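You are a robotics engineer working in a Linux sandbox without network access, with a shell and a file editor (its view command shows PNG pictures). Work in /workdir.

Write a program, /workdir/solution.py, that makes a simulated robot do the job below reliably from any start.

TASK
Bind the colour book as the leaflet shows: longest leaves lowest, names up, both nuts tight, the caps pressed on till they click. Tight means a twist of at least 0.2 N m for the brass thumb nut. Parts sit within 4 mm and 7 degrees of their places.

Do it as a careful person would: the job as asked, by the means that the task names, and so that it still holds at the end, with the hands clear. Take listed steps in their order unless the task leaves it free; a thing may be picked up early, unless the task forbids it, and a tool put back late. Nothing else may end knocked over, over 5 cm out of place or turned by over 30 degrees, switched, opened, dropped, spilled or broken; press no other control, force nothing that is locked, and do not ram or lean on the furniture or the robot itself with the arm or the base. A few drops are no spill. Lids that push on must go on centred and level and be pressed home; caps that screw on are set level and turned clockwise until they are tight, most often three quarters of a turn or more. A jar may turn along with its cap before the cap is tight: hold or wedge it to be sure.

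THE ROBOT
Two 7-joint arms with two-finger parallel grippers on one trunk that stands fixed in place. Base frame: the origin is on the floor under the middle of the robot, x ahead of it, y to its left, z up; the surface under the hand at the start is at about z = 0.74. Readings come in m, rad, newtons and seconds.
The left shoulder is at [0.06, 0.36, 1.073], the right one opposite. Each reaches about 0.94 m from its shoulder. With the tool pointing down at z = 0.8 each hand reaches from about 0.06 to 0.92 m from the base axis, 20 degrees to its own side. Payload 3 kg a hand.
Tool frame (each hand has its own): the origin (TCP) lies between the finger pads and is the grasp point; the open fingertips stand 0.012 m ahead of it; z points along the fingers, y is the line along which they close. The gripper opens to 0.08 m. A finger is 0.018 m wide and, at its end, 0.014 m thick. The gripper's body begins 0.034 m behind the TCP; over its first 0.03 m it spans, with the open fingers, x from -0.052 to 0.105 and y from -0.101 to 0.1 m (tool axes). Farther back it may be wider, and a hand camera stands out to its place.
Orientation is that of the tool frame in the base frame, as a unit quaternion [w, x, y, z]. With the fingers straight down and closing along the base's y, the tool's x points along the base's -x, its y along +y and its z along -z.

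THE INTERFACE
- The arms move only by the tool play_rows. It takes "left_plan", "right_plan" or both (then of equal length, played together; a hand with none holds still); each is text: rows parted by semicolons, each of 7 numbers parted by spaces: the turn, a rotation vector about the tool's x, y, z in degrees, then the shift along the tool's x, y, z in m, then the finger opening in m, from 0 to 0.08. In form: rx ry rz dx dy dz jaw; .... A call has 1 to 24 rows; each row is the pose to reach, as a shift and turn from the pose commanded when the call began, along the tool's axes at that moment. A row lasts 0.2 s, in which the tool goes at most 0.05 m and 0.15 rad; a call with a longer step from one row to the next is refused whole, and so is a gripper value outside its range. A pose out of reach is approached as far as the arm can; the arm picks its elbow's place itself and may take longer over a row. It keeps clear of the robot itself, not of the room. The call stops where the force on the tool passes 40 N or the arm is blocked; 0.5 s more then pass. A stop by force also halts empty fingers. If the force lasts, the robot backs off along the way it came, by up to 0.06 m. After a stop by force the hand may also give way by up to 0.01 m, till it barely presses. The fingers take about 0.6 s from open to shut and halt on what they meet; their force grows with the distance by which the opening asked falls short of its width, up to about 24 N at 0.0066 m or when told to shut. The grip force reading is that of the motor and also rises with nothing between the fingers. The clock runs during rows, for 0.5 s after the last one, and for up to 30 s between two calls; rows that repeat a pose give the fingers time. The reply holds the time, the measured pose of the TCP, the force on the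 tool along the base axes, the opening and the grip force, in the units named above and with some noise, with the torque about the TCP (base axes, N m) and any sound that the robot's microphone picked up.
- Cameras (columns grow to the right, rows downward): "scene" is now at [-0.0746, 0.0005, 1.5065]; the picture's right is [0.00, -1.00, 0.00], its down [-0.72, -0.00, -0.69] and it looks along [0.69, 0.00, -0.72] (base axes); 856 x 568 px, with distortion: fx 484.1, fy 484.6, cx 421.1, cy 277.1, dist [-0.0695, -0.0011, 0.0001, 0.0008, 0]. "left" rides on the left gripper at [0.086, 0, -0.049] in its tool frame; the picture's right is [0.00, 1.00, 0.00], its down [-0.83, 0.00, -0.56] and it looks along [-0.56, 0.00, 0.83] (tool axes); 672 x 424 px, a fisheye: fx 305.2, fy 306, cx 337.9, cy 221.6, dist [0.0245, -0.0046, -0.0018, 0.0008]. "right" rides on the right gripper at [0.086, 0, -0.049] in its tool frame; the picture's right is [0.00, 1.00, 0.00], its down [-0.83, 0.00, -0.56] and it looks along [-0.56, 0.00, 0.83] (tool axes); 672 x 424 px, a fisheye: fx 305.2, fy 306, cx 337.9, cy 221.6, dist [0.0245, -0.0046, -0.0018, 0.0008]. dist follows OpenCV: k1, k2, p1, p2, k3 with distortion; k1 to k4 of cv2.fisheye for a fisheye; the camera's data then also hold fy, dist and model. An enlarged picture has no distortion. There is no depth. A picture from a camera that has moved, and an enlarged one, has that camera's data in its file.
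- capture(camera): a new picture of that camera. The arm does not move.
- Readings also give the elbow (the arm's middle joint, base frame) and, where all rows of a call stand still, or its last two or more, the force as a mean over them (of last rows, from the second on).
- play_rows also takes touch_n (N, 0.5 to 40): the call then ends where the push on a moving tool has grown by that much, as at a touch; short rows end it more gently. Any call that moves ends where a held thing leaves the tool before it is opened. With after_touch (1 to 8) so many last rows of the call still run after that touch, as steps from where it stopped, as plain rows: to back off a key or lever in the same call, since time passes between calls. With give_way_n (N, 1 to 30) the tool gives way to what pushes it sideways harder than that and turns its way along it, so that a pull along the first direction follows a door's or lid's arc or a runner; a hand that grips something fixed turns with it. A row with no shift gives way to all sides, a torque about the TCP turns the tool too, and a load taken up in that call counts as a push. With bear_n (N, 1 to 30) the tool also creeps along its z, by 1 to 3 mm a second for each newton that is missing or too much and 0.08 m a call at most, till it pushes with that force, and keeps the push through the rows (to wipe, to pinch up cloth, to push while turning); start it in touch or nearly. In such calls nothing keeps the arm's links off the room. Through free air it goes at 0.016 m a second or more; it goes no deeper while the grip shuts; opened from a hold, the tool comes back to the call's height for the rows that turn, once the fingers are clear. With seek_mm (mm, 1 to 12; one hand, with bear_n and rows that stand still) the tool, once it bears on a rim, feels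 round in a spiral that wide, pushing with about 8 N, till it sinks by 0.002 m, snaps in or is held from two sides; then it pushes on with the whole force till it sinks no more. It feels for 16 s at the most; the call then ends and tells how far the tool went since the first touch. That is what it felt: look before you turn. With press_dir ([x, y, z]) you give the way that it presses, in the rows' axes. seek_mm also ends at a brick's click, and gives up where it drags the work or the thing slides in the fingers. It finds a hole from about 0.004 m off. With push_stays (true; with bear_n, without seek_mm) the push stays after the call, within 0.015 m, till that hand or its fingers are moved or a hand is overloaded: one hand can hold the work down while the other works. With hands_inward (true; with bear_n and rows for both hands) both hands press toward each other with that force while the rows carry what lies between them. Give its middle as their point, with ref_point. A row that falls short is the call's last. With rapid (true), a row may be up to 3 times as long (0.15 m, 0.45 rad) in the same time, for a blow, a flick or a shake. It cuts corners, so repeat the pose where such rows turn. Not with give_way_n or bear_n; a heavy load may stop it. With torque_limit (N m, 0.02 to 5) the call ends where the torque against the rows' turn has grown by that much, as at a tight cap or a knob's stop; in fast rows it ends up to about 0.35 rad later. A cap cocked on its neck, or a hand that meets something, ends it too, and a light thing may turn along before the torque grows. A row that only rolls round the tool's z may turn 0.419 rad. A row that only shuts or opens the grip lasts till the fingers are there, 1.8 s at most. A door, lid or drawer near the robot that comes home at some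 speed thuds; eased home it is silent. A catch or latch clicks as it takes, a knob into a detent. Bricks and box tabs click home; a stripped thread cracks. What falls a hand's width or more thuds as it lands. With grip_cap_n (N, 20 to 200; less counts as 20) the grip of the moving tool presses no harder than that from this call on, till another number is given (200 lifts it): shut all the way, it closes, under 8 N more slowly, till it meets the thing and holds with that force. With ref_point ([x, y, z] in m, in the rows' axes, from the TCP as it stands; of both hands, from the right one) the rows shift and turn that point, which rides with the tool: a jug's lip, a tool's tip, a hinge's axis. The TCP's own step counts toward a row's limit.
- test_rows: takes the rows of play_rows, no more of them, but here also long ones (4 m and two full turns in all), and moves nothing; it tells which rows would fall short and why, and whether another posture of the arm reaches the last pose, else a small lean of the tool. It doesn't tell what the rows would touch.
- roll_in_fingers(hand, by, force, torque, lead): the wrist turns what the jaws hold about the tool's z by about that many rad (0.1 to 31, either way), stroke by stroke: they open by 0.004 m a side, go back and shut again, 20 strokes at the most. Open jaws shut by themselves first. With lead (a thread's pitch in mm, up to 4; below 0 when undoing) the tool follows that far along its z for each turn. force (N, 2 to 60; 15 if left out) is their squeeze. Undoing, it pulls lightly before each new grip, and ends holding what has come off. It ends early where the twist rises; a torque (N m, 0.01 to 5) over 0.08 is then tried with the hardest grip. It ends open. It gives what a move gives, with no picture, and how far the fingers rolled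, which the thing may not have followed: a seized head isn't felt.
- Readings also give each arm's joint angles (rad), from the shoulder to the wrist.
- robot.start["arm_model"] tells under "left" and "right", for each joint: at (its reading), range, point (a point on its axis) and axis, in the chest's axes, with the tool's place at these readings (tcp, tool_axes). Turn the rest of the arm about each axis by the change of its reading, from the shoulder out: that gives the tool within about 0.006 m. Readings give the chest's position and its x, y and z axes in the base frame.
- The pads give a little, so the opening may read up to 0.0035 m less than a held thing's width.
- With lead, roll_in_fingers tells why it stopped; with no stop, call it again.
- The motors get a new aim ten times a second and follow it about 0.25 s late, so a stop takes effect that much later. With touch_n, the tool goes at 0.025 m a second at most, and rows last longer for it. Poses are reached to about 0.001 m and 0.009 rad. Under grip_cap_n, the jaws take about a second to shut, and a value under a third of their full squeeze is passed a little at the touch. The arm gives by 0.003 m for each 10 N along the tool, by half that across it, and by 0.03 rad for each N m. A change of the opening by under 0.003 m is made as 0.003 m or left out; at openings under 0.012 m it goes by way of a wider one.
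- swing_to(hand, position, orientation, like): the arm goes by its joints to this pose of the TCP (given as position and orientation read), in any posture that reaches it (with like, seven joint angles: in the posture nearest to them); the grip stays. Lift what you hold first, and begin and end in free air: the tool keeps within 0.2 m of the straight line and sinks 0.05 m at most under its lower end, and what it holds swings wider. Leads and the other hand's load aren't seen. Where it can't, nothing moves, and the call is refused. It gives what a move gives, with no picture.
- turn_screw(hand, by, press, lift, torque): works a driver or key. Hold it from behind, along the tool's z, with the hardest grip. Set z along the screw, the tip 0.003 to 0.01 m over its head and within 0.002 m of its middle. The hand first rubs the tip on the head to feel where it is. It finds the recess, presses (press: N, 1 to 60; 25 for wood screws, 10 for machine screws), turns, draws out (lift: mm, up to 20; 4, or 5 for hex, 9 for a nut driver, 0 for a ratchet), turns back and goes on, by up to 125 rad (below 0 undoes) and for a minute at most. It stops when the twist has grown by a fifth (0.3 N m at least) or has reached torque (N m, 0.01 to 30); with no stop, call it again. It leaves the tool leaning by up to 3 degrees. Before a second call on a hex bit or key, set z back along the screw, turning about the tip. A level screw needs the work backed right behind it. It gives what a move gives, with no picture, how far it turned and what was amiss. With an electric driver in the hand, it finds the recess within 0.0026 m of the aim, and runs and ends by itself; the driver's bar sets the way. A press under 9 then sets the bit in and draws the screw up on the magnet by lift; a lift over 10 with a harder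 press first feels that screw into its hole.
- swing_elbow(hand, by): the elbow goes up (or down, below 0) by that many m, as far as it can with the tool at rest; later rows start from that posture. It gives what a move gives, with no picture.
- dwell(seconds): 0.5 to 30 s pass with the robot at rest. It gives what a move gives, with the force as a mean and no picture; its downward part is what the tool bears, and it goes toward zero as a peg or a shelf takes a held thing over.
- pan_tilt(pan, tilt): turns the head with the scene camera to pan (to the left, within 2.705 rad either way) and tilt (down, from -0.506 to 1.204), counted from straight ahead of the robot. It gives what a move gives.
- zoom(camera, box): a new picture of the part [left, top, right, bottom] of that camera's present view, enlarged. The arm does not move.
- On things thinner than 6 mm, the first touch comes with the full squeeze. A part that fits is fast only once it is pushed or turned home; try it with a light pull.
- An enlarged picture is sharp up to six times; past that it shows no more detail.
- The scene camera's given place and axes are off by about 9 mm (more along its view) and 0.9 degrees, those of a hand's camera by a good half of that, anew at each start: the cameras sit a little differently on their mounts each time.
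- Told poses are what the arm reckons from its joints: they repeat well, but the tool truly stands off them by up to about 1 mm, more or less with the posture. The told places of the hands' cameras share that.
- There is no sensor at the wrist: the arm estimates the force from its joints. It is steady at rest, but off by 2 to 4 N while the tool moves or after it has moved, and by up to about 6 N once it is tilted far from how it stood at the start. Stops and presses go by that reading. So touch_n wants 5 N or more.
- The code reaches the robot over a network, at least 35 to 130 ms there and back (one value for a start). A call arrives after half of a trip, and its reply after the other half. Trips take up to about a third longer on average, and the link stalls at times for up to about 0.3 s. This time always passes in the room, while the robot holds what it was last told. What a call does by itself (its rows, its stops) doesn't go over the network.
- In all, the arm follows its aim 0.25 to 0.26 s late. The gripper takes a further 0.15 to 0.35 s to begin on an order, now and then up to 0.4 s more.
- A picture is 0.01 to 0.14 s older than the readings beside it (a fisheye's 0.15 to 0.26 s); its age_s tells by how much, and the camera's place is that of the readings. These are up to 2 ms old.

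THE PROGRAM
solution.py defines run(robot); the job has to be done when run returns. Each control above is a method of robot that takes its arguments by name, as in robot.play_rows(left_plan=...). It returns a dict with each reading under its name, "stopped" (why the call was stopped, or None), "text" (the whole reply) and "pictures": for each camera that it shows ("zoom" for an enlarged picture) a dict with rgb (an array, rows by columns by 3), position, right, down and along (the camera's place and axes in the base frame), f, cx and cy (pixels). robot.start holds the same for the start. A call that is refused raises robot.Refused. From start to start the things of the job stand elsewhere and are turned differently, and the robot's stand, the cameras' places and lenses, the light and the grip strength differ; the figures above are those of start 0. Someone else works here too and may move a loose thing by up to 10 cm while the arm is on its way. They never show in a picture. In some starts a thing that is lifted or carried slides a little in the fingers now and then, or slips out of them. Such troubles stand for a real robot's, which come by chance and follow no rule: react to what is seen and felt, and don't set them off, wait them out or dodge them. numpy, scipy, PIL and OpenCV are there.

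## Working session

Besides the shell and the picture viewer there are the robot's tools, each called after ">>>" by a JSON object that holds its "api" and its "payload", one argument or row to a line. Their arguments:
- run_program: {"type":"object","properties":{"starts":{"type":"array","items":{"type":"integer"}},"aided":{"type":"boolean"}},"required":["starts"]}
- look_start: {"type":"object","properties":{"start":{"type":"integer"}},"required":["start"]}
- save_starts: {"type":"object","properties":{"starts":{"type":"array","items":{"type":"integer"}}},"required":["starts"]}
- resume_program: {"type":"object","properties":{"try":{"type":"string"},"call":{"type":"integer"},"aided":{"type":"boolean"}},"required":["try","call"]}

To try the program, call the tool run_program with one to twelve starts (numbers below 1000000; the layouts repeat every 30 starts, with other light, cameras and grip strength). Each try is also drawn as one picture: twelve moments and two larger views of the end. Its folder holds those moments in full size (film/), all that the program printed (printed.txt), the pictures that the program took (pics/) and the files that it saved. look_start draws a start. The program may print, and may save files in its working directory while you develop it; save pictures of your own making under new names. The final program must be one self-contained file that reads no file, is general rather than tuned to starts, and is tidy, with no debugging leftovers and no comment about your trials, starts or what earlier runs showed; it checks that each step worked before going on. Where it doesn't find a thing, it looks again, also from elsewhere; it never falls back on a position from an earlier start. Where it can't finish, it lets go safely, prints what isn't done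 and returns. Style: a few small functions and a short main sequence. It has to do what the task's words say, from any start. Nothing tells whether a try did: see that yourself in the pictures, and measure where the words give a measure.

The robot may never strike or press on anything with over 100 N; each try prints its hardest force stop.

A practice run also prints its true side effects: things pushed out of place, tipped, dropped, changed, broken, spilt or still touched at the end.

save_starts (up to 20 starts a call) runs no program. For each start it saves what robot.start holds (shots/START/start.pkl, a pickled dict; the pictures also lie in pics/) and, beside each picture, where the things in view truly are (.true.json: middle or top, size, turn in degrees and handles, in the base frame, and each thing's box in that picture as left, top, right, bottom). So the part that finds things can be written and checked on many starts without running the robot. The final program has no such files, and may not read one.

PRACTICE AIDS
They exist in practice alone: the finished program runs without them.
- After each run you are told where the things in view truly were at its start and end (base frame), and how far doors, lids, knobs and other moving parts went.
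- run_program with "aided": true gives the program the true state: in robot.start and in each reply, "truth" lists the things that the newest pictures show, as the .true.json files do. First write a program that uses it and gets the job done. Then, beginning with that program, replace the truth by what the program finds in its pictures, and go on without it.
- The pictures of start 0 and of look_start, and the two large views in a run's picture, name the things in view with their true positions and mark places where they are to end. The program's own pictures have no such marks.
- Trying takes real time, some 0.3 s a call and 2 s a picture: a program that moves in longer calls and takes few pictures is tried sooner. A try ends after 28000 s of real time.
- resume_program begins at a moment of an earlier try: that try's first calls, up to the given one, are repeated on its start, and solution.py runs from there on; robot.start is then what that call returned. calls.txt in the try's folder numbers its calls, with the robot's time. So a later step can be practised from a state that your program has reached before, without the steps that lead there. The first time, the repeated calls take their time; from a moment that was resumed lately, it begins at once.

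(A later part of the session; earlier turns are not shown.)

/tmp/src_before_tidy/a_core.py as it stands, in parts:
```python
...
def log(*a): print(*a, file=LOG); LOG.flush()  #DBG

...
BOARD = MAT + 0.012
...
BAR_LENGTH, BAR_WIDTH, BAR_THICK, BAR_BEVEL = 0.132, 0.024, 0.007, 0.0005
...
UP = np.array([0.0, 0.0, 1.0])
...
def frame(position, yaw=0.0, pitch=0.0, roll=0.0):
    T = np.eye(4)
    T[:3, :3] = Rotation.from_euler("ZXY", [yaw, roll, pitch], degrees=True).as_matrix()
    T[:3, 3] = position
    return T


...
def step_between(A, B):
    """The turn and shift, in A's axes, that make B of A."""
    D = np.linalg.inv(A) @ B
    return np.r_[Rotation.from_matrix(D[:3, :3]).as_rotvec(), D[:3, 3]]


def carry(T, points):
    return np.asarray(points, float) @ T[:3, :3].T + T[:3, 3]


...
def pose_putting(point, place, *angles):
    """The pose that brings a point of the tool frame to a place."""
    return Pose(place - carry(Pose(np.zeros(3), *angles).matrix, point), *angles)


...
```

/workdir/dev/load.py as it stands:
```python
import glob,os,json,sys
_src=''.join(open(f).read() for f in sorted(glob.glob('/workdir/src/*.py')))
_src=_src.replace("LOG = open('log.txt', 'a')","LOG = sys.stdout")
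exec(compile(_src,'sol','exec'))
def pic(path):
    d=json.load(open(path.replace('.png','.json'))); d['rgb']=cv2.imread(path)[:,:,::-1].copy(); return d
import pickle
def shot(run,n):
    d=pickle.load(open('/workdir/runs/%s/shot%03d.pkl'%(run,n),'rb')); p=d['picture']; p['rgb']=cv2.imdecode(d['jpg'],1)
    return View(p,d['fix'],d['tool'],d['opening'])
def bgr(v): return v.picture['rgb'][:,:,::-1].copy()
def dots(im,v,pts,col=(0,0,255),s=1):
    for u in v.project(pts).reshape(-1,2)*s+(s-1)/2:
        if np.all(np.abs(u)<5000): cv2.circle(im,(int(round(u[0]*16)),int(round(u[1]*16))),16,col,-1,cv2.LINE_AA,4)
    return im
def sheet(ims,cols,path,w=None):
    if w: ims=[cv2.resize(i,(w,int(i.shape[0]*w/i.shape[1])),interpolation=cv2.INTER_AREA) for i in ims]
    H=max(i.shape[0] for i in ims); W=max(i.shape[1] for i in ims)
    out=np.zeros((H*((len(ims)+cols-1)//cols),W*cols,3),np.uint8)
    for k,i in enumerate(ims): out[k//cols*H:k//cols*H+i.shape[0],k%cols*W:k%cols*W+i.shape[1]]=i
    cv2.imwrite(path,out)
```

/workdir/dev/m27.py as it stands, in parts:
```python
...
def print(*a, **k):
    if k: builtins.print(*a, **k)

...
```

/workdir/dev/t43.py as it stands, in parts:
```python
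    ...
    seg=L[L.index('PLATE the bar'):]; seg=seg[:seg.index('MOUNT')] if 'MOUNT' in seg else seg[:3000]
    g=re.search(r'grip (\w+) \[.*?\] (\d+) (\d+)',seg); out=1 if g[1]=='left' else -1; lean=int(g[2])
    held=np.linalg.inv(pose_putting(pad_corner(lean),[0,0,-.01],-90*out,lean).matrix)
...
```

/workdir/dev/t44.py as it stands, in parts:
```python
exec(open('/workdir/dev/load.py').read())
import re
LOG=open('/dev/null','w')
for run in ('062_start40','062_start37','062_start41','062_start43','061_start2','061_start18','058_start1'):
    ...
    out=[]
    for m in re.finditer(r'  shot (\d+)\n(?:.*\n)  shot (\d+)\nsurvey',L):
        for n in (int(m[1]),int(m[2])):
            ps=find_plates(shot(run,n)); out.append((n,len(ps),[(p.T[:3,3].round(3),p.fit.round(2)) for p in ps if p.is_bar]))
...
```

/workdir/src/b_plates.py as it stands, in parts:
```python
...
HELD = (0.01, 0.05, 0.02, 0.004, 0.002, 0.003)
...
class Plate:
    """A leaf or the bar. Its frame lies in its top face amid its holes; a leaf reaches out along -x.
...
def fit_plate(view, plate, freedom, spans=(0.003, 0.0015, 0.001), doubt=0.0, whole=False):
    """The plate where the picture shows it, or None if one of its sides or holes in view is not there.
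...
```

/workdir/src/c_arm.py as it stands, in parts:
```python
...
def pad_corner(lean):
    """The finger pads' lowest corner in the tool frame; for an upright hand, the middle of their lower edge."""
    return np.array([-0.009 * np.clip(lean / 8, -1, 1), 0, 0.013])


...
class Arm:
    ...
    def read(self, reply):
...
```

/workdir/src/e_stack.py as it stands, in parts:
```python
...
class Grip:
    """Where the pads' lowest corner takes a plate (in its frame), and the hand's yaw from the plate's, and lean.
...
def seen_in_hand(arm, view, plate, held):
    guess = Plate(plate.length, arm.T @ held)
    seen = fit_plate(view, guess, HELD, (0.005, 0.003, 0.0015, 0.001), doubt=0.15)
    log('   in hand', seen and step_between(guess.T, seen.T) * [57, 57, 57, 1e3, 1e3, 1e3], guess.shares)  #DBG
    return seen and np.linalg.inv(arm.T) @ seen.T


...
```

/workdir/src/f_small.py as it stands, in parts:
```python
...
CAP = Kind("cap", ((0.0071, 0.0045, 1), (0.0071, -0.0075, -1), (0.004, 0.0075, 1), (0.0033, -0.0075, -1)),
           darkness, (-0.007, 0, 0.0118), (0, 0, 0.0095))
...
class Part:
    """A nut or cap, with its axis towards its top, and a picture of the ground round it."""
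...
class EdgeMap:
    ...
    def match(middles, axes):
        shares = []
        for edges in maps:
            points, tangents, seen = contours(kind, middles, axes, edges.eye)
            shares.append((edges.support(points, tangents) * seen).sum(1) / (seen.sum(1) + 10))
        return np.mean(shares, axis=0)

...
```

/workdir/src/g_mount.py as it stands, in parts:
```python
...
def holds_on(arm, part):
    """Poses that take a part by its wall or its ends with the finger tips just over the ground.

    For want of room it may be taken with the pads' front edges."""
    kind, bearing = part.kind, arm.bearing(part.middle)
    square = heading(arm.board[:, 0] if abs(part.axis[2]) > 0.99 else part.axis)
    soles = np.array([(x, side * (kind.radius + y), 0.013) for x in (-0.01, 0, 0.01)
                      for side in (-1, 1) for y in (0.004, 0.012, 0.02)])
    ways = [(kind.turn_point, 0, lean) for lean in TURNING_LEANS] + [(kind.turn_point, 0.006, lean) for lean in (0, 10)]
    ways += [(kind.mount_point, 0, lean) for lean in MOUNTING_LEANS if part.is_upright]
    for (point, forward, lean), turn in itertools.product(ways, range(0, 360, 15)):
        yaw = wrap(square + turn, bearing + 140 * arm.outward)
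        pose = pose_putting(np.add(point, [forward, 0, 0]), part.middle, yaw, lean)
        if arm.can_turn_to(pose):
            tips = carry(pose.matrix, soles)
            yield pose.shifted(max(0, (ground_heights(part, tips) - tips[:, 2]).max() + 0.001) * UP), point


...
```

View /tmp/m.png

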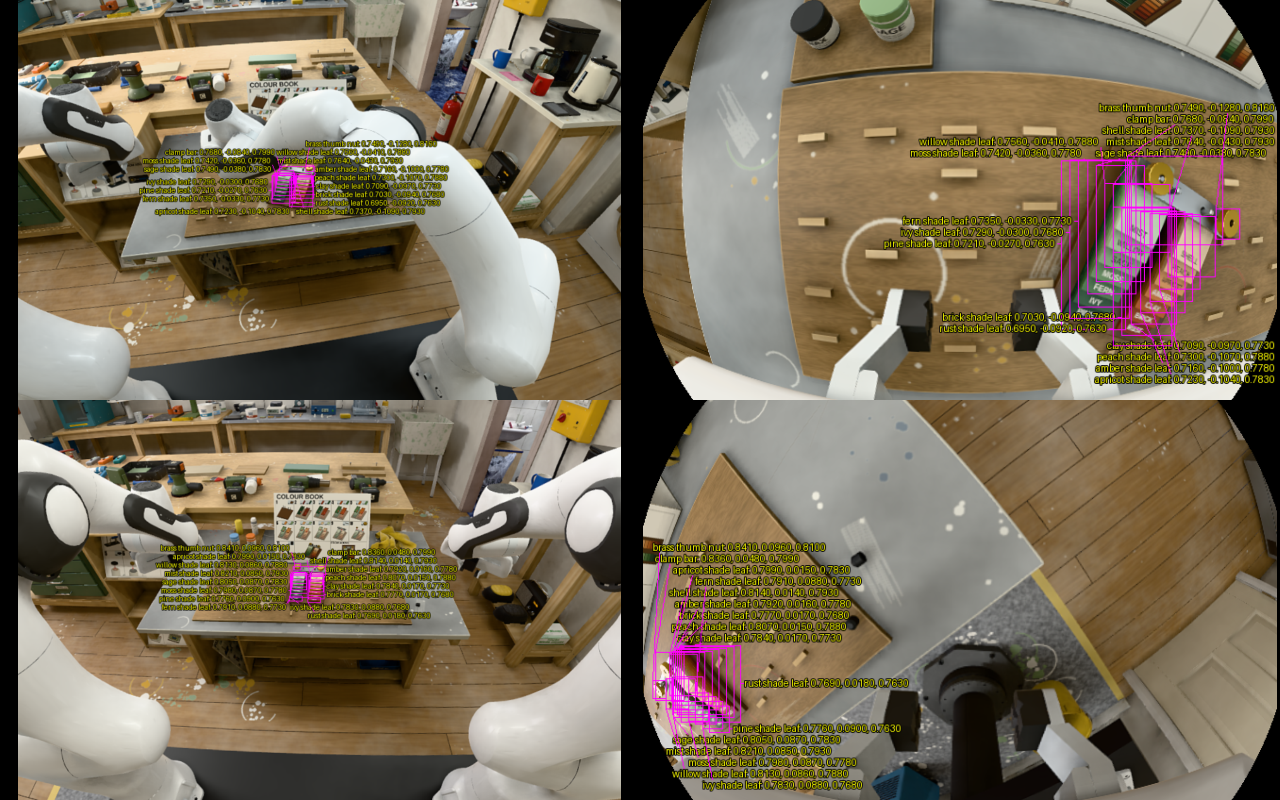

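```bash
cd /workdir; cat > tools/creep.py <<'E'
import sys,re,glob,numpy as np
for r in sys.argv[1:]:
    L=open(r+'/log.txt',errors='ignore').read().split('\n')
    b=None; out=[]; b0=None; last={}
    for l in L:
        m=re.match(r'fit_board \[(.*?)\] (\S+) \d+ (\S+)',l)
        if m:
            b=np.r_[np.array(m.group(1).split(),float)[:2]*1e3,float(m.group(2))]
            if b0 is None: b0=b
        if l.startswith('stroke'):
            out.append('%s %s'%((b-b0).round(1),re.findall(r'\[(.*?)\]',l)[0].split()[:2]))
        if l.startswith('MOUNT cap') and len(out)==2: out.append(str((b-b0).round(1)))
    print(r.split('/')[-1][4:],b0[:2].round(),' | '.join(out),'end',(b-b0).round(1))
E
python3 tools/creep.py runs/073_* runs/070_* runs/064_start32 runs/064_start48; cat tools/xs.sh
```

```text
start108 [782. 120.] [ 0.4 -0.7 -0.2] ['137.7644', '0.'] | [ 0.  -1.  -0.3] ['-94.3595', '-25.'] | [ 0.2 -2.5 -1.2] end [ 0.7 -1.2 -1.1]
start21 [832.  20.] [0.2 0.  0.1] ['142.0457', '-25.'] | [-0.5  0.3  0.7] ['-93.2783', '-40.'] | [-1.5 -0.4  0.2] end [-1.6  0.1 -0.5]
start25 [832.  19.] [-0.2 -0.3 -0. ] ['141.9812', '-25.'] | [0.2 0.4 0.4] ['-93.5557', '-40.'] | [-0.4 -3.2 -0.6] end [ 0.  -2.6 -0.5]
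start50 [781. -30.] [ 0.9 -0.1  1.2] ['139.3422', '0.'] | [-0.7  0.2  0.4] ['-41.4781', '0.'] | [-1.  -0.6 -0.2] end [-1.4 -0.6 -0.4]
start51 [832.  20.] [-1.  -0.5 -0.2] ['141.8716', '-25.'] | [ 0.5  0.8 -0.6] ['-94.4792', '-35.'] | [ 0. -2. -1.] end [ 1.2 -2.8 -0.4]
start53 [780.  19.] [0.1 0.1 0. ] ['138.064', '0.'] | [1.9 1.3 0.3] ['-41.6251', '0.'] | [2.3 1.4 0.3] end [ 0.9 -0.2  0.7]
start54 [782. -80.] [ 0.2 -0.2 -0. ] ['138.1363', '-20.'] | [0.3 1.5 0. ] ['-41.7996', '0.'] | [ 0.2  0.7 -0.4] end [ 0.5  0.7 -0.4]
start55 [831.  20.] [-0.3 -0.1 -0.2] ['141.8716', '-25.'] | [0.7 0.5 0.2] ['-93.7941', '-35.'] | [ 1.4 -2.2 -0.6] end [ 0.4 -3.3 -0.8]
start57 [781. -30.] [ 0.4 -0.1 -0.1] ['137.9631', '0.'] | [ 1.9  0.3 -0.6] ['-42.5527', '0.'] | [ 2.  -1.2 -0.8] end [ 1.9 -0.4  0.4]
start59 [781.  20.] [0.2 0.4 0.1] ['138.1138', '0.'] | [ 0.5 -0.6  0.4] ['-41.6227', '0.'] | [ 0.2 -1.8  0.4] end [ 0.5 -1.6  0.6]
start62 [831.  70.] [ 0.2 -0.2 -0.1] ['141.8411', '-10.'] | [ 1.9 -1.9 -0. ] ['-102.116', '-45.'] | [ 1.7 -4.5 -1. ] end [ 0.4 -2.9 -0.9]
start64 [781. -80.] [ 0.  0. -0.] ['138.1414', '-20.'] | [0.7 0.3 0.9] ['-40.9467', '0.'] | [0.7 0.  0.5] end [0.  0.4 1.2]
start30 [782.  20.] [ 0.6 -0.2  1.2] ['139.0598', '0.'] | [2.2 0.9 0.1] ['-42.0293', '0.'] | [1.8 1.  0.5] end [0.5 1.4 0.3]
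start31 [782. -31.] [0.7 0.5 0.1] ['138.0961', '0.'] | [-0.3  0.9  0.5] ['-41.4955', '0.'] | [-1.4  1.   0.2] end [-1.2  0.8  0.2]
start39 [783.  71.] [-0.1  0.2  0.1] ['138.235', '0.'] | [-1.4  0.6  0.3] ['-89.5978', '-20.'] | [-1.7 -1.4 -0.5] end [-0.2 -2.3 -0.6]
start49 [782.  20.] [-0.1 -0.1 -0.1] ['137.7901', '0.'] | [-0.2 -0.1  0.6] ['-41.5742', '0.'] | [-0.8 -0.7  0.2] end [-0.1 -1.1  0.3]
start67 [781. -31.] [-0.4 -0.8 -0.2] ['137.7834', '0.'] | [-0.3 -2.   0.4] ['-41.6716', '0.'] | [-0.2 -2.9 -0.3] end [-0.3 -2.6 -0.4]
start68 [782. -31.] [ 0.5  0.5 -0.9] ['137.0972', '-10.'] | [-0.2  1.6  0.2] ['-41.8249', '0.'] | [-0.5  1.8  0.3] end [-0.6  1.5  0.2]
start70 [782. -30.] [ 0.2 -0.7 -0.1] ['137.9796', '0.'] | [ 1.  -1.1  0.1] ['-41.8444', '0.'] | [ 0.6 -1.9 -0.1] end [ 0.5 -1.7 -0.2]
start71 [782.  20.] [0.3 0.2 0.1] ['138.1768', '0.'] | [0.8 0.  0.4] ['-41.4877', '0.'] | [1.7 0.6 0.6] end [0.2 1.2 1.3]
start72 [781.  20.] [ 0.4 -0.2 -0. ] ['137.9825', '0.'] | [ 0.7 -0.1  0.2] ['-41.8566', '0.'] | [ 0.8 -1.  -0.1] end [ 0.2 -0.3 -0.1]
start73 [781.  20.] [ 0.6 -0.7  0.7] ['138.7743', '0.'] | [ 0.7 -0.3 -0.2] ['-42.1881', '0.'] | [ 0.1 -0.9 -0.5] end [-0.9  0.2 -0.2]
start76 [782.  20.] [ 0.   0.1 -0. ] ['138.0652', '0.'] | [-0.5  1.1  0.1] ['-41.8188', '0.'] | [-0.7  0.7 -0.4] end [-0.3  1.9 -0.2]
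start78 [782. 120.] [0.  0.1 0. ] ['138.1094', '0.'] | [ 0.  -1.   0.2] ['-93.6462', '-25.'] | [-0.1 -1.9 -0.3] end [-0.6 -0.5 -1. ]
start32 [832.  70.] [-0.1 -0.6 -0.2] ['141.8344', '-10.'] | [ 0.  -0.5 -0.1] ['-102.1207', '-45.'] | [ 0.  -2.3 -0.9] end [-0.2 -3.4 -0.8]
start48 [781. 120.] [0.4 0.1 0. ] ['137.8828', '0.'] | [2.8 0.5 0.1] ['-94.0858', '-30.'] | [3.9 1.8 0.4] end [1.4 3.1 0.4]
#!/bin/bash
# xs.sh RUN : one line per stroke
awk '/^X 0 /{printf "\n"} /^X [0-9]+ 0\.0/{gsub(/[][]/," "); printf "%s:%d/%.1f(%.1f,%.1f) ",$2,$3*1e4+.5,$4,$5,$6} /^(TIGHTEN|stroke|turns|TROUBLE|fit_board|   on post)/{printf "\n%s",$0} END{print ""}' /workdir/runs/$1/log.txt
```

```bash
cd /workdir; sed -n 1,215p src/b_plates.py
```

```text
# ---------------------------------------------------------------- finding flat parts and posts

LYING = (0.004, 0.004, 0.05, 0.002, 0.002, 0.001)
LOOSE = (0.1, 0.1, 0.1, 0.004, 0.004, 0.004)
HELD = (0.01, 0.05, 0.02, 0.004, 0.002, 0.003)


def ring(centre, radius, count=32):
    """Edge points of a hole or post, with directions leading off the plain surface round it."""
    return np.hstack([centre + radius * spokes(count), -spokes(count)])


def straight(start, end, outward):
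    count = int(np.linalg.norm(np.subtract(end, start)) / 0.002)
    return np.hstack([np.linspace(start, end, count + 4)[2:-2], np.tile(outward, (count, 1))])


def patch(T, low, high, step=0.0025):
    """Points that cover a rectangle in a frame's level plane."""
    x, y = np.meshgrid(*(np.linspace(a, b, int((b - a) / step) + 2) for a, b in zip(low[:2], high[:2])))
    return carry(T, np.stack([x, y, 0 * x], -1).reshape(-1, 3))


@dataclass(eq=False)
class Plate:
    """A leaf or the bar. Its frame lies in its top face amid its holes; a leaf reaches out along -x.

    Its rest is the frame that it had at first; its seat, once it is on its posts, its frame in the board's."""
    length: float
    T: np.ndarray
    redness: float = 0.0
    fit: float = 0.0
    name_up: bool = True
    rest: np.ndarray = None
    seat: np.ndarray = None

    @property
    def is_bar(self):
        return self.length == BAR_LENGTH

    @property
    def name(self):
        return "the bar" if self.is_bar else f"a leaf of {self.length * 1000:.0f} mm"

    @property
    def thick(self):
        return BAR_THICK if self.is_bar else LEAF_THICK

    @property
    def width(self):
        return BAR_WIDTH if self.is_bar else LEAF_WIDTH

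    @property
    def gape(self):
        """How wide the fingers open for it; there is little room between the bar and the board."""
        return self.width + (0.006 if self.is_bar else 0.014)

    @property
    def holes(self):
        places = (-2, -1, 1, 2) if self.is_bar else (-0.5, 0.5)
        return np.array([[0, PITCH * k, 0] for k in places])

    @property
    def corners(self):
        front, back, side = ((BAR_WIDTH / 2, -BAR_WIDTH / 2, BAR_LENGTH / 2) if self.is_bar
                             else (LEAF_HEAD, LEAF_HEAD - self.length, LEAF_WIDTH / 2))
        return np.array([[front, -side, 0], [front, side, 0], [back, side, 0], [back, -side, 0]])

    @property
    def middle(self):
        return carry(self.T, self.corners.mean(0))

    @property
    def top(self):
        """Points all over its top face."""
        return patch(self.T, self.corners[3], self.corners[1])

    @property
    def lengthwise(self):
        return np.array([0.0, 1.0, 0.0] if self.is_bar else [1.0, 0.0, 0.0])

    def levelled(self, most):
        """The plate as a hand takes it that rolls by so many rad at most: less aslant, and as low as its lower side."""
        slope = np.arcsin(self.T[2, :3] @ np.cross(UP, self.lengthwise))
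        excess = slope - np.clip(slope, -most, most)
        T = nudged(self.T, np.r_[-excess * self.lengthwise, -self.thick / 2 * UP])
        return Plate(self.length, T @ frame((self.thick - self.width * abs(np.sin(excess))) / 2 * UP))

    def lies_at(self, T, within):
        return np.abs(carry(self.T, self.corners) - carry(T, self.corners)).max() < within

    def edges(self, whole=False):
        """Its sides and holes; a leaf's far end, where the name is printed, is left out unless it is asked for."""
        c = self.corners
        sides = [straight(c[k], c[(k + 1) % 4], spokes(4)[k]) for k in range(4) if whole or self.is_bar or k != 2]
        ends = [sides[1][-10:], sides[3][:10]] if whole else []
        return sides + ends + [ring(hole, HOLE_RADIUS + BAR_BEVEL * self.is_bar) for hole in self.holes]


def first_edges(view, points, directions, span):
    """Walk across each expected edge: how far off the first clear change of colour lies, and if there is one."""
    pixel = view.pixel_size(points.mean(0))
    steps = np.arange(-span - 3 * pixel, span + 3 * pixel, pixel / 2)
    lines = points[:, None] + directions[:, None] * steps[None, :, None]
    along = np.cross(directions, points - view.T[:3, 3])
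    along *= pixel / np.linalg.norm(along, axis=1)[:, None]
    colours = np.exp([view.colours(lines + k * along[:, None]) for k in (-2, -1, 0, 1, 2)]).mean(0)
    colours /= colours.mean(1, keepdims=True)
    slope = 2 * np.linalg.norm(ndimage.gaussian_filter1d(colours, 2.0, axis=1, order=1), axis=2)
    inner = slope[:, 1:-1]
    peaks = (inner >= slope[:, :-2]) & (inner > slope[:, 2:]) & (np.abs(steps[1:-1]) < span)
    peaks &= inner > np.maximum(0.3 * (inner * peaks).max(1, keepdims=True), 0.03)
    row, k = np.arange(len(points)), peaks.argmax(1) + 1
    before, top, after = slope[row, k - 1], slope[row, k], slope[row, k + 1]
    offsets = steps[k] + pixel / 4 * (before - after) / np.minimum(before - 2 * top + after, -1e-6)
    return offsets, peaks.any(1) & view.sees(points, 6)


def best_shift(view, edges, T, span, step, turn=0.0):
    """The frame shifted and turned in its own plane to where the picture has most contrast across these edges."""
    ticks = np.arange(-span, span + step / 2, step)
    shifts = np.array([(x, y, 0) for x in ticks for y in ticks])
    turns = int(np.radians(turn) * np.abs(edges[:, :2]).max() / step / 2 + 0.5)
    best = (0.0, T)
    for turned in (T @ frame([0, 0, 0], yaw) for yaw in np.linspace(-turn, turn, 2 * turns + 1) * bool(turns)):
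        inner, outer = (view.colours(carry(turned, shifts[:, None] + edges[:, :3] + k * step * edges[:, 3:]))
                        for k in (-1, 1))
        contrast = np.tanh(np.linalg.norm(inner - outer, axis=2) / 0.25).mean(1)
        if contrast.max() > best[0]:
            best = (contrast.max(), turned @ frame(shifts[contrast.argmax()]))
    log('contrast', round(best[0], 2))  #DBG
    return best[1]


def softened(misses, scale):
    """Misses for a least-squares fit in which the large ones count little."""
    return np.sign(misses) * scale * np.sqrt(np.log1p((misses / scale) ** 2))


def fit_edges(view, edges, T, freedom, spans=(0.003, 0.0015, 0.001), wall=0.0):
    """Move a frame till its edges lie on the picture's; `freedom` is the doubt in each turn (rad) and shift.

    Where the wall under an edge is in sight, the picture may have the edge anywhere on it.
    Returns the frame and, for each edge point, whether the picture has an edge there."""
    start, x, freedom = T, np.zeros(6), np.asarray(freedom)
    pixel = view.pixel_size(T[:3, 3])
    grain = max(pixel, 0.0004)
    for span in spans:
        points, directions = carry(T, edges[:, :3]), edges[:, 3:] @ T[:3, :3].T
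        offsets, found = first_edges(view, points, directions, max(span, 2.5 * pixel))
        seen = view.project(points + directions * offsets[:, None])
        run = view.project(points + 1e-4 * np.cross(T[:3, 2], directions)) - view.project(points)
        across = run[:, ::-1] * [-1, 1] / (np.linalg.norm(run, axis=1)[:, None] + 1e-9)
        walls = np.maximum(((view.project(points - wall * T[:3, 2]) - view.project(points)) * across).sum(1), 0)

        def misses(x):
            beyond = ((seen - view.project(carry(nudged(start, x * freedom), edges[:, :3]))) * across).sum(1)
            return (beyond - 0.9 * np.clip(beyond, 0, walls)) * pixel / grain

        scale, weight = max(0.7, span / grain / 8), np.sqrt(100 / len(edges))
        x = least_squares(lambda x: np.r_[weight * softened(misses(x)[found], scale), x], x, max_nfev=30).x
        T = nudged(start, x * freedom)
    return T, found & (np.abs(misses(x)) < 1.5)


def spots(view, z, reach, inner, outer):
    """Round spots in a level plane: its points, and each one's colour less that of twelve points round it."""
    points, colours = view.from_above(z, reach, 0.001)
    middle, smooth = cv2.GaussianBlur(colours, (0, 0), inner * 1000 / 2), cv2.GaussianBlur(colours, (0, 0), 0.6)
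    offsets = np.round(spokes(12)[:, :2] * outer * 1000).astype(int)
    return points, np.array([middle - np.roll(smooth, k, (0, 1)) for k in offsets])


def summits(points, strength, least):
    tops = (strength == ndimage.maximum_filter(strength, 9)) & (strength > least)
    return points[tops][np.argsort(-strength[tops])]


def find_holes(view, z, reach=0.3):
    points, contrast = spots(view, z, reach, 0.003, 0.006)
    strength = np.linalg.norm(contrast.mean(0), axis=2) - 2 * np.linalg.norm(contrast.std(0), axis=2)
    return summits(points, strength * view.sees(points), 0.12)[:120]


def hole_pairs(view, z=LEAF_REST, slack=0.003):
    """Frames amid two holes that are a pitch apart, with y along the pair."""
    return [frame((a + b) / 2, heading(b - a) + 90) for a, b in itertools.combinations(find_holes(view, z), 2)
            if abs(np.linalg.norm(a - b) - PITCH) < slack]


def fit_plate(view, plate, freedom, spans=(0.003, 0.0015, 0.001), doubt=0.0, whole=False):
    """The plate where the picture shows it, or None if one of its sides or holes in view is not there.

    With the benefit of the doubt less will do, and the bar, which mirrors what is round it, may have lost an edge."""
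    pieces = [piece[view.sees(carry(plate.T, piece[:, :3]), 8)] for piece in plate.edges(whole)]
    pieces = [piece for piece in pieces if len(piece) > 5]
    if len(pieces) < (8 if whole else 5):
        return None
    T, good = fit_edges(view, np.vstack(pieces), plate.T, freedom, spans, plate.thick)
    shares = [part.mean() for part in np.split(good, np.cumsum([len(piece) for piece in pieces])[:-1])]
    plate.shares = np.round(shares, 2)  #DBG
    if sorted(shares)[plate.is_bar and doubt > 0] < 0.5 - doubt or np.mean(shares) < 0.8 - doubt:
        return None
    return Plate(plate.length, T, plate.redness, np.mean(shares))


def redness_of(view, leaf):
    """Red against green in a leaf, less that of the ground beside it, which takes the camera's cast out."""
    x = np.linspace(LEAF_HEAD - leaf.length + 0.025, -0.008, 15)[:, None]
    colours = view.colours(carry(leaf.T, np.stack(np.broadcast_arrays(x, [-0.01, 0.01, -0.036, 0.036], 0.0), -1)))
    redness = colours[..., 0] - colours[..., 1]
    return float(np.median(redness[:, :2]) - np.median(redness[:, 2:]))
```

```bash
cd /workdir; for s in 21 25 51 55 62; do echo "== $s"; awk '/^PLATE the bar/{f=1} /^MOUNT/{f=0} f' runs/073_start$s/log.txt | grep -a -E "^grip|in hand|SHORT|seated|touch_n': 15|TROUBLE" | cut -c1-150 | head -14; done
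```

```text
== 21
grip left [ 0.    0.   -0.01] 33 4 -0.0026
   in hand [ 0.6672 -3.6292 -0.0933 -0.1063 -0.1787  0.4929] [1.   1.   1.   1.   1.   0.66]
   SHORT ['left hand out of reach, approached as far as the arm can: row 1 (row 1: the arm is stretched; short by 0.003 m and 0.0 rad)']
   SHORT ['left hand out of reach, approached as far as the arm can: row 1 (row 1: the arm is stretched; short by 0.003 m and 0.0 rad)']
    l 6 err [-2.6  0.5  8.5] -0.1 0.3 at [0.8297 0.021  0.8331] 270 34 0.3 f [-0.4  1.6 -1.3] w 0.0235 26.9 j [0.3 1.4 0.2 0.5 0.4 1.1 1.7] 577.9 {'to
   in hand [ 0.387  -1.8592 -0.1876  0.3522  0.2946 -0.0268] [0.96 0.94 1.   1.   1.   0.72]
   in hand [ 0.1233 -0.1034 -0.0095 -0.4362 -0.1834  0.2803] [1.   0.86 1.   1.   1.   0.75]
   SHORT ['left hand out of reach, approached as far as the arm can: row 2 (row 2: the arm is stretched; short by 0.005 m and 0.0 rad)']
   SHORT ['left hand out of reach, approached as far as the arm can: row 1 (row 1: the arm is stretched; short by 0.004 m and 0.0 rad)']
   SHORT ['left hand out of reach, approached as far as the arm can: row 1 (row 1: the arm is stretched; short by 0.003 m and 0.0 rad)']
TROUBLE the left hand does not get to [0.832 0.02  0.833]
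   seated None [0.71 0.   0.08 0.   0.53 0.34 0.5  0.53]
grip left [ 0.    0.   -0.01] 33 4 -0.0026
   in hand [0.4284 3.0263 0.017  0.3782 0.0451 0.7901] [0.81 0.97 1.   1.   1.   0.78]
== 25
grip left [ 0.    0.   -0.01] 33 4 -0.0026
   in hand [ 0.4135 -1.4402  0.0226 -0.3796  0.9887  0.5033] [0.93 0.83 1.   1.   1.   0.97]
    l 6 err [ 0.1 -0.5  0.4] -0.0 -0.1 at [0.8316 0.0186 0.8259] 270 33 2.6 f [ 1.5 -1.2 -1.4] w 0.0232 36.0 j [ 0.4  1.4 -0.1  0.6  0.7  1.1  1.6] 57
   in hand [ 0.3565  0.2116 -0.2144  0.0889 -0.3808 -0.3387] [0.97 1.   1.   1.   1.   1.  ]
    l 5 err [-0.2  0.   0.1] -0.0 -0.1 at [0.8313 0.0191 0.8141] 270 33 2.6 f [ 2.1 -1.9 -2.5] w 0.0232 36.4 j [ 0.3  1.4 -0.1  0.5  0.7  1.1  1.6] 57
   seated [-0.0777  0.8508 -0.3982  0.4231 -0.5189 -1.7263] [0.78 1.   1.   0.97 0.91 0.88 0.88]
== 51
grip left [ 0.    0.   -0.01] 33 4 -0.0026
   in hand [ 0.4947 -3.2001 -0.0278 -0.0139 -0.1869 -0.0188] [1.   1.   1.   1.   1.   0.75]
    l 6 err [-0.9 -0.4  0.1] 0.1 0.1 at [0.8309 0.0194 0.8255] 270 34 1.1 f [ 0.2 -0.9 -0.7] w 0.0232 24.4 j [0.2 1.4 0.2 0.5 0.4 1.1 1.7] 606.0 {'tou
   in hand [-0.2105 -0.686   0.26    0.581   0.5802  0.0151] [0.96 0.94 1.   0.78 1.   0.75]
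    l 5 err [-1.2  0.9  1. ] 0.2 0.1 at [0.8306 0.0207 0.8149] 270 34 1.2 f [ 3.1 -2.3  1.1] w 0.0232 25.5 j [0.2 1.5 0.4 0.4 0.2 1.1 1.7] 608.2 {'tou
   seated [ 0.2233 -5.4791  0.1561 -1.6462  0.257  -1.5757] [1.   1.   1.   0.97 0.88 0.91 0.91]
== 55
grip left [ 0.    0.   -0.01] 33 4 -0.0033
   in hand [ 0.6092 -2.2801  0.0545 -0.693  -0.5416  0.2514] [0.8  0.86 1.   1.   1.   0.94]
    l 6 err [-0.5 -0.2 -0.1] 0.2 0.0 at [0.8317 0.0206 0.8247] 270 33 1.5 f [ 1.4 -0.6 -0.2] w 0.0232 41.6 j [ 0.3  1.4 -0.1  0.4  0.7  1.1  1.6] 573.
   in hand [ 0.1324 -1.7012  0.0069  0.0579  0.0113 -0.0065] [0.78 1.   1.   0.88 1.   0.91]
    l 5 err [-1.2  0.6  0.5] -0.2 0.2 at [0.831  0.0214 0.8138] 270 34 1.6 f [ 0.7 -0.1 -1.5] w 0.0232 41.0 j [ 0.3  1.5 -0.   0.4  0.7  1.1  1.6] 575
   seated [-0.0506 -1.8732  0.3564  0.1162  0.9535 -0.7034] [0.88 1.   1.   0.59 0.91 0.91 0.81]
== 62
grip left [ 0.    0.   -0.01] 25 4 0
   in hand [ 0.336  -1.2315  0.1364 -1.0521  0.0888  0.5082] [0.91 0.82 1.   1.   0.88 1.  ]
    l 5 err [-0.1 -0.3 -0.2] 0.3 -0.1 at [0.8319 0.067  0.8252] 270 25 2.9 f [-1.2  1.5 -0.8] w 0.0231 43.5 j [ 0.4  1.2 -0.1  0.8  0.6  1.   1.6] 564
   in hand [ 0.0822  2.8626 -0.0181  0.2606 -0.0884  0.182 ] [0.97 1.   1.   1.   1.   1.  ]
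    l 5 err [-0.2 -0.3  1.7] -0.0 -0.2 at [0.8318 0.067  0.8156] 269 25 2.9 f [-5.1  2.9  2.6] w 0.0231 42.9 j [ 0.3  1.2 -0.1  0.8  0.6  1.   1.6] 56
   seated [-0.4317  1.2177  0.4548  0.2127 -0.2921 -1.2637] [0.92 1.   1.   1.   0.97 0.75 0.78 0.91]
```

```bash
cd /workdir; cat > /tmp/t.py <<'E'
exec(open('/workdir/dev/load.py').read())
import re
LOG=open('/dev/null','w')
for r in sorted(glob.glob('/workdir/runs/073_*'))+sorted(glob.glob('/workdir/runs/070_*')):
    L=open(r+'/log.txt',errors='ignore').read()
    seg=L[L.index('PLATE the bar'):]
    g=re.search(r'grip (\w+) \[.*?\] (\d+) (\d+)',seg); out=1 if g.group(1)=='left' else -1; lean=int(g.group(2))
    n=int(re.search(r'shot (\d+)\n   in hand',seg).group(1))
    v=shot(r.split('/')[-1],n)
    grip=Grip(np.array([0,0,-.01]),-90*out,lean)
    P=pose_putting(pad_corner(lean),grip.point,-90*out,lean).matrix
    guess=Plate(BAR_LENGTH,v.tool@np.linalg.inv(P))
    res=[]
    for fr in (HELD,(0.05,0.01,0.02,0.002,0.004,0.003),(0.05,0.004,0.02,0.002,0.004,0.003)):
        s=fit_plate(v,guess,fr,(0.005,0.003,0.0015,0.001),doubt=.15)
        res.append('%s %.2f'%((step_between(guess.T,s.T)*[57,57,57,1e3,1e3,1e3]).round(1),s.fit) if s else 'None')
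    print(r[-11:],g.group(1)[0],lean,g.group(3),*res,sep=' | ')
E
python3 /tmp/t.py
```

```text
73_start108 | l | 25 | 0 | [ 0.3 -1.7  0.3 -0.1 -0.5  0.9] 0.93 | [ 0.6 -0.1  0.4 -0.1 -0.5  0.9] 0.93 | [ 0.6 -0.   0.4 -0.1 -0.5  0.9] 0.92
073_start21 | l | 33 | 4 | [ 0.7 -3.6 -0.  -0.1 -0.1  0.7] 0.94 | [ 1.5 -0.1 -0.1  0.  -0.2  0.7] 0.95 | [ 1.5 -0.  -0.1  0.  -0.2  0.7] 0.95
073_start25 | l | 33 | 4 | [ 0.3 -1.4  0.  -0.4  0.7 -0.5] 0.97 | [ 0.6 -0.   0.1 -0.4  0.6 -0.4] 0.97 | [ 0.6 -0.   0.1 -0.4  0.6 -0.4] 0.97
073_start50 | r | 25 | 0 | [-0.3  0.1 -0.1 -0.7 -0.4  0.3] 0.90 | [-0.4 -0.  -0.1 -0.7 -0.4  0.3] 0.90 | [-0.4 -0.  -0.1 -0.7 -0.4  0.3] 0.90
073_start51 | l | 33 | 4 | [ 0.5 -3.1 -0.3  0.  -0.2 -0.5] 0.96 | [ 1.2 -0.1 -0.3  0.1 -0.3 -0.4] 0.95 | [ 1.2 -0.  -0.3  0.1 -0.3 -0.4] 0.95
073_start53 | l | 25 | 0 | [ 0.5 -2.   0.  -0.7 -1.3  0.2] 0.94 | [ 0.8 -0.1  0.1 -0.7 -1.3  0.1] 0.94 | [ 0.8 -0.   0.1 -0.7 -1.3  0.1] 0.94
073_start54 | r | 25 | 0 | [-0.4 -0.8  0.7 -0.1  0.4  0.3] 0.92 | [-0.6 -0.   0.6 -0.1  0.4  0.3] 0.90 | [-0.6 -0.   0.6 -0.1  0.4  0.3] 0.90
073_start55 | l | 33 | 4 | [ 0.4 -2.3 -0.1 -0.7 -0.9 -0.1] 0.93 | [ 0.7 -0.1 -0.1 -0.6 -0.9 -0.1] 0.94 | [ 0.7 -0.  -0.1 -0.6 -0.9 -0.1] 0.94
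073_start57 | r | 25 | 0 | [-0.4  0.8  0.5  1.1  0.3  0.7] 0.91 | [-0.6  0.   0.5  1.1  0.3  0.7] 0.91 | [-0.6  0.   0.5  1.1  0.3  0.7] 0.91
073_start59 | l | 25 | 0 | [-0.3  2.3 -0.4  0.5  0.1  0.5] 0.84 | [-0.4  0.1 -0.4  0.4  0.1  0.6] 0.85 | [-0.4  0.  -0.4  0.4  0.1  0.6] 0.85
073_start62 | l | 25 | 4 | [ 0.3 -1.2  0.1 -1.  -0.1  0.2] 0.94 | [ 0.6 -0.   0.1 -1.  -0.1  0.2] 0.93 | [ 0.6 -0.   0.1 -1.  -0.1  0.2] 0.93
073_start64 | r | 25 | 0 | [-0.3  0.1 -0.   0.9  0.5  0.9] 0.86 | [-0.4 -0.  -0.   0.9  0.5  0.9] 0.85 | [-0.4 -0.  -0.   0.9  0.5  0.9] 0.86
070_start30 | l | 25 | 0 | [ 0.4 -2.9 -0.  -0.9 -0.1  0.4] 0.96 | [ 1.  -0.1  0.  -0.9 -0.1  0.3] 0.90 | [ 1.  -0.   0.1 -0.9 -0.1  0.3] 0.91
070_start31 | r | 25 | 0 | [ 0.1  0.4  0.  -0.5 -0.1  0.3] 0.91 | [ 0.1  0.   0.  -0.5 -0.1  0.3] 0.91 | [ 0.1  0.   0.  -0.5 -0.1  0.3] 0.91
070_start39 | l | 25 | 0 | [ 0.1  4.3  0.2  0.3 -0.1  0.8] 0.91 | [ 0.   0.1  0.2  0.2 -0.1  0.7] 0.92 | [ 0.   0.   0.2  0.2 -0.1  0.7] 0.92
070_start49 | l | 25 | 0 | [ 0.2  3.4  0.  -0.3 -0.6 -0. ] 0.97 | [ 0.4  0.2  0.  -0.4 -0.6 -0.3] 0.96 | [ 0.5  0.   0.  -0.4 -0.6 -0.3] 0.96
070_start67 | r | 25 | 0 | [-0.2 -2.   0.2  1.2 -0.2 -0.4] 0.93 | [-0.3 -0.1  0.2  1.2 -0.2 -0.4] 0.93 | [-0.3 -0.   0.2  1.2 -0.2 -0.4] 0.92
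070_start68 | r | 25 | 0 | [-0.2  0.1 -0.  -0.6  0.1  0.1] 0.93 | [-0.3  0.  -0.  -0.6  0.1  0.1] 0.93 | [-0.3  0.  -0.  -0.6  0.1  0.1] 0.93
070_start70 | r | 25 | 0 | [-0.2  0.2 -0.4  0.1 -0.3  0.1] 0.93 | [-0.2  0.  -0.5  0.1 -0.3  0.1] 0.93 | [-0.2  0.  -0.5  0.1 -0.3  0.1] 0.93
070_start71 | l | 25 | 0 | [ 0.5 -3.2  0.3 -0.5 -0.1  0.6] 0.97 | [ 0.8 -0.1  0.3 -0.4 -0.1  0.6] 0.93 | [ 0.8 -0.   0.3 -0.4 -0.1  0.6] 0.93
070_start72 | l | 25 | 0 | [ 0.4  2.3  0.3 -0.8  0.   0.1] 0.97 | [ 0.6  0.1  0.3 -0.9 -0.  -0. ] 0.95 | [ 0.6  0.   0.3 -0.9  0.  -0. ] 0.95
070_start73 | l | 25 | 0 | [-0.   0.2  0.4  0.5  0.  -0.2] 0.93 | [-0.1  0.   0.4  0.5  0.  -0.2] 0.93 | [-0.1  0.   0.4  0.5  0.  -0.2] 0.93
070_start76 | l | 25 | 0 | [ 0.2 -2.  -0.1  0.3 -0.6  1.4] 0.87 | [ 0.3 -0.1 -0.   0.3 -0.6  1.3] 0.89 | [ 0.4 -0.  -0.   0.3 -0.6  1.3] 0.90
070_start78 | l | 25 | 0 | [ 0.2 -2.9 -0.4 -0.2 -1.   1.4] 0.87 | [ 0.4 -0.1 -0.3 -0.2 -1.   1.4] 0.90 | [ 0.4 -0.  -0.3 -0.2 -1.   1.4] 0.90
```

```bash
cd /workdir; python3 - <<'E'
p='src/b_plates.py'; s=open(p).read()
s=s.replace("HELD = (0.01, 0.05, 0.02, 0.004, 0.002, 0.003)\n","HELD = (0.01, 0.05, 0.02, 0.004, 0.002, 0.003)\nHELD_CROSSWISE = (0.02, 0.01, 0.02, 0.003, 0.003, 0.003)\n")
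open(p,'w').write(s)
p='src/e_stack.py'; s=open(p).read()
s=s.replace("    seen = fit_plate(view, guess, HELD, (0.005, 0.003, 0.0015, 0.001), doubt=0.15)\n","    seen = fit_plate(view, guess, HELD_CROSSWISE if plate.is_bar else HELD, (0.005, 0.003, 0.0015, 0.001), doubt=0.15)\n")
open(p,'w').write(s)
E
grep -n HELD src/*.py; for s in 54; do n=$(grep -a -n "TROUBLE" runs/073_start$s/log.txt | head -1 | cut -d: -f1); sed -n "$((n-12)),$((n+1))p" runs/073_start$s/log.txt | cut -c1-290; grep -a -E "^hold" runs/073_start$s/log.txt; done; for s in 51 55 53 59; do echo == $s; n=$(grep -a -n "TROUBLE" runs/073_start$s/log.txt | head -1 | cut -d: -f1); sed -n "$((n-5)),$((n))p" runs/073_start$s/log.txt | cut -c1-200; done
```

```text
src/b_plates.py:7:HELD = (0.01, 0.05, 0.02, 0.004, 0.002, 0.003)
src/b_plates.py:8:HELD_CROSSWISE = (0.02, 0.01, 0.02, 0.003, 0.003, 0.003)
src/e_stack.py:105:    seen = fit_plate(view, guess, HELD_CROSSWISE if plate.is_bar else HELD, (0.005, 0.003, 0.0015, 0.001), doubt=0.15)
src/e_stack.py:160:    seen = fit_plate(arm.look(head_of(guess)), guess, HELD, doubt=0.15)
    r 5 err [ 0.4  0.3 -0.3] 0.2 0.1 at [ 0.7833 -0.1273  0.8515] 0 22 -0.1 f [-1.4 -0.1 -0.3] w 0.0356 0.1 j [-0.   0.8  0.4  1.6 -0.8  0.5 -2.3] 1448.5   
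  shot 113
fit_part nut [ 0.7822 -0.1271  0.8129] tilt 0 to 0 score 0.78
   on post [0.0054 0.4879 0.42  ]
MOUNT cap [ 0.     -0.024   0.0545] None
hold right cap [ 0.5425 -0.2946  0.7483] 2.5 0 [15. 25.  0.] -0.1897395552640603 [-0.007   0.      0.0118]
    r 10 err [0.6 0.3 0. ] -0.0 0.0 at [ 0.5444 -0.294   0.87  ] 15 25 -0.1 f [-0.6 -1.5 -0.3] w 0.0286 0.1 j [-0.3  0.2  0.2  2.5 -1.2 -0.1 -2.3] 1452.9   
    r 5 err [0.4 0.4 0.7] 0.0 -0.1 at [ 0.5442 -0.2939  0.7926] 15 25 0.0 f [-1.4  0.8  1.1] w 0.0286 0.0 j [-0.5  0.5  0.4  2.3 -2.2  0.  -1.4] 1454.8   
  shot 114
fit_part cap [ 0.5424 -0.2948  0.7483] tilt 2 to -19 score 0.67
    r 4 err [ 0.3  0.2 -0.2] 0.0 -0.1 at [ 0.544  -0.2942  0.7797] 15 25 0.0 f [-0.3  0.2  0.7] w 0.0286 0.1 j [-0.5  0.6  0.4  2.3 -2.3  0.1 -1.3] 1456.5   
    r 5 err [0.5 0.2 1.8] 0.0 -0.2 at [ 0.5442 -0.2942  0.7637] 15 25 0.0 f [-1.1 -0.1  0.4] w 0.0286 0.0 j [-0.5  0.6  0.5  2.2 -2.3  0.1 -1.3] 1458.2 {'touch_n': 8} stopped in row 5 (right hand): the force on the tool changed by as muc 
TROUBLE a cap is not to be gripped
    r 2 err [ 0.  -0.1  0.2] 0.0 0.1 at [ 0.5442 -0.2943  0.7639] 15 25 0.0 f [-1.1 -0.7  1.6] w 0.0356 0.5 j [-0.5  0.6  0.5  2.2 -2.3  0.1 -1.3] 1459.3   
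hold right nut [ 0.5655 -0.4466  0.7595] 2.0 0 [-45.  25.   0.] 0.06228811273053007 [-0.004 -0.     0.008]
hold right nut [ 0.5583 -0.3815  0.7596] 2.6 0 [-30.  25.   0.] 0.1757234641297042 [-0.004 -0.     0.008]
hold right cap [ 0.5425 -0.2946  0.7483] 2.5 0 [15. 25.  0.] -0.1897395552640603 [-0.007   0.      0.0118]
hold right cap [ 0.5531 -0.3336  0.7569] 3.1 0 [15. 25.  0.] -0.21958720284169933 [-0.007   0.      0.0118]
hold left cap [ 0.5419 -0.2947  0.7481] 3.6 0 [15. 25.  0.] -0.25316774507753326 [-0.007   0.      0.0118]
== 51
    r 15 err [-0.5 -0.3  0.2] 0.1 -0.2 at [ 0.7566 -0.3765  0.8701] -158 5 -0.1 f [ 0.9  0.4 -1.2] w 0.04 0.0 j [ 0.3  0.8 -0.3  1.5  0.2  1.  -0.5] 712.4   
    r 15 err [-0.   0.1 -0.1] -0.1 0.2 at [ 0.8443 -0.4302  0.8699] -75 25 0.1 f [-0.2  1.5 -0.9] w 0.04 0.0 j [ 0.2  1.  -0.3  1.2 -0.3  0.9 -1.7] 716.0   
    r 5 err [-0.2  0.1 -0.7] -0.1 0.2 at [ 0.8441 -0.4302  0.7889] -75 25 0.1 f [ 1.6  1.5 -0.5] w 0.04 0.0 j [ 0.1  1.1 -0.3  1.1 -0.3  0.8 -1.6] 717.6   
  shot 105
fit_part nut [ 0.8373 -0.4275  0.7506] tilt 6 to 80 score 0.11
TROUBLE a nut is no longer where it was
== 55
hold left nut [ 0.7189 -0.1077  0.7596] 5.7 0 [30. 25.  0.] -0.07784310477265945 [-0.004  0.     0.008]
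    l 17 err [ 0.5 -0.4 -0.7] 0.0 -0.0 at [ 0.7196 -0.108   0.8693] 30 25 0.0 f [-1.4  0.1  1.5] w 0.0389 0.1 j [ 0.5  1.1  0.3  1.  -0.7  1.  -1.6] 778.6   
    l 5 err [ 0.3 -0.2 -0.4] 0.0 -0.0 at [ 0.7194 -0.1078  0.7982] 30 25 0.0 f [1.  0.3 2.6] w 0.0389 0.1 j [ 0.6  1.2  0.2  0.9 -0.8  1.  -1.6] 780.2   
  shot 106
fit_part nut [ 0.7233 -0.1112  0.7596] tilt 17 to -46 score 0.21
TROUBLE a nut is no longer where it was
== 53
    l 4 err [ 0.1 -0.4 -0.3] 0.2 0.2 at [0.7962 0.296  0.7679] 0 25 0.0 f [-0.3  1.6  1.2] w 0.059 0.0 j [ 0.   0.9  0.   1.7 -0.4  0.1 -2.7] 157.3 {'touch_n': 10}  
    l 2 err [ 0.1 -0.3 -0.2] 0.2 0.2 at [0.7962 0.2961 0.768 ] 0 25 0.0 f [-0.2  1.4  1.1] w 0.045 30.9 j [ 0.   0.9  0.   1.7 -0.4  0.1 -2.7] 159.2   
skim 0.0643 0.5817
    l 4 err [ 0.  -0.   0.4] 0.2 0.2 at [0.7961 0.2964 0.795 ] 0 25 0.0 f [-0.7  0.6 -1.6] w 0.045 30.6 j [ 0.   0.8  0.1  1.7 -0.4  0.2 -2.8] 160.6   
    l 7 err [ 7.1 -0.7  0.8] 0.2 0.2 at [0.629  0.2954 0.7954] 0 25 -0.3 f [ 0.9  1.3 -0.8] w 0.0 6.3 j [ 0.3  0.6 -0.3  2.3 -0.5 -0.2 -2.5] 162.1  stopped in row 5 (left hand): the held thing left th
TROUBLE a part slipped out of the fingers
== 59
    r 4 err [-0.3  0.3 -0.6] -0.1 -0.1 at [ 0.7971 -0.1847  0.7822] 0 25 -0.0 f [ 0.8 -1.9  2.4] w 0.059 0.1 j [ 0.   0.9  0.2  1.5 -0.8  0.3 -2.3] 268.1   
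    r 4 err [-0.6  0.3 -0.2] -0.1 -0.1 at [ 0.7968 -0.1847  0.7686] 0 25 -0.0 f [ 2.1 -1.   0.9] w 0.059 0.0 j [ 0.   1.   0.2  1.5 -0.8  0.3 -2.3] 269.6 {'touch_n': 10}  
    r 2 err [-0.6  0.2 -0.1] -0.1 -0.1 at [ 0.7968 -0.1848  0.7687] 0 25 -0.0 f [ 2.1 -0.8  0.9] w 0.0451 36.6 j [ 0.   1.   0.2  1.5 -0.8  0.3 -2.3] 271.6   
skim 0.0568 0.6017
    r 4 err [-0.4 -0.1 -0.9] -0.1 -0.1 at [ 0.797  -0.1851  0.7945] 0 25 -0.0 f [ 2.6  0.4 -0.6] w 0.035 0.0 j [ 0.   0.9  0.2  1.6 -0.8  0.3 -2.3] 273.0  stopped in row 4 (right hand): the held thing
TROUBLE a part slipped out of the fingers
```

```bash
cd /workdir; grep -a -B12 "fit_part cap \[ 0.5425" runs/073_start54/log.txt | grep -a -E "shot|fit_part" | head; cat > /tmp/t.py <<'E'
exec(open('/workdir/dev/load.py').read())
import re
LOG=open('/dev/null','w')
L=open('/workdir/runs/073_start54/log.txt',errors='ignore').read()
i=L.index('fit_part cap [ 0.5425'); n=int(re.findall(r'shot (\d+)',L[:i])[-3])
part=Part(CAP,np.array([.5425,-.2946,.7483]),UP,shot('073_start54',n))
a=Arm.__new__(Arm); a.side='right'; a.outward=-1; a.shoulder=np.array([0.06,-0.36,1.073]); a.board=frame([.782,-.08,BOARD])
import time; t=time.time()
H=list(holds_on(a,part)); print(len(H),time.time()-t)
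print([(round(p.yaw),round(float((carry(np.linalg.inv(p.matrix),part.middle)[2]-pt[2])*1e3),1)) for p,pt in H if pt==CAP.mount_point and p.lean==25])
E
python3 /tmp/t.py; python3 - <<'E'
p='/workdir/src/g_mount.py'; s=open(p).read()
s=s.replace("""for x in (-0.01, 0, 0.01)
                      for side in (-1, 1) for y in (0.004, 0.012, 0.02)])""","""for x in np.linspace(-0.01, 0.01, 9)
                      for side in (-1, 1) for y in (0.004, 0.013, 0.022)])""")
open(p,'w').write(s)
E
python3 /tmp/t.py
```

```text
  shot 97
  shot 98
fit_part cap [ 0.5532 -0.3308  0.7477] tilt 158 to 92 score 0.43
  shot 99
  shot 100
  shot 101
fit_part cap [ 0.5425 -0.2946  0.7483] tilt 1 to -171 score 0.73
304 0.03853178024291992
[(0, -0.0), (15, -0.0), (-255, 3.2), (-240, 3.2), (-225, 3.2), (-210, 3.2), (-195, 3.2), (-180, -0.0), (-165, 3.2), (-150, 3.2), (-135, 3.2), (-120, 3.2), (-105, 3.2), (-90, 3.2), (-75, 3.2), (-60, 3.2), (-45, 3.2), (-30, 3.2), (-15, -0.0)]
304 0.032181501388549805
[(0, -0.0), (15, 2.3), (-255, 3.2), (-240, 3.2), (-225, 3.2), (-210, 3.2), (-195, 3.2), (-180, -0.0), (-165, 3.2), (-150, 3.2), (-135, 3.2), (-120, 3.2), (-105, 3.2), (-90, 3.2), (-75, 3.2), (-60, 3.2), (-45, 3.2), (-30, 3.2), (-15, 2.3)]
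```

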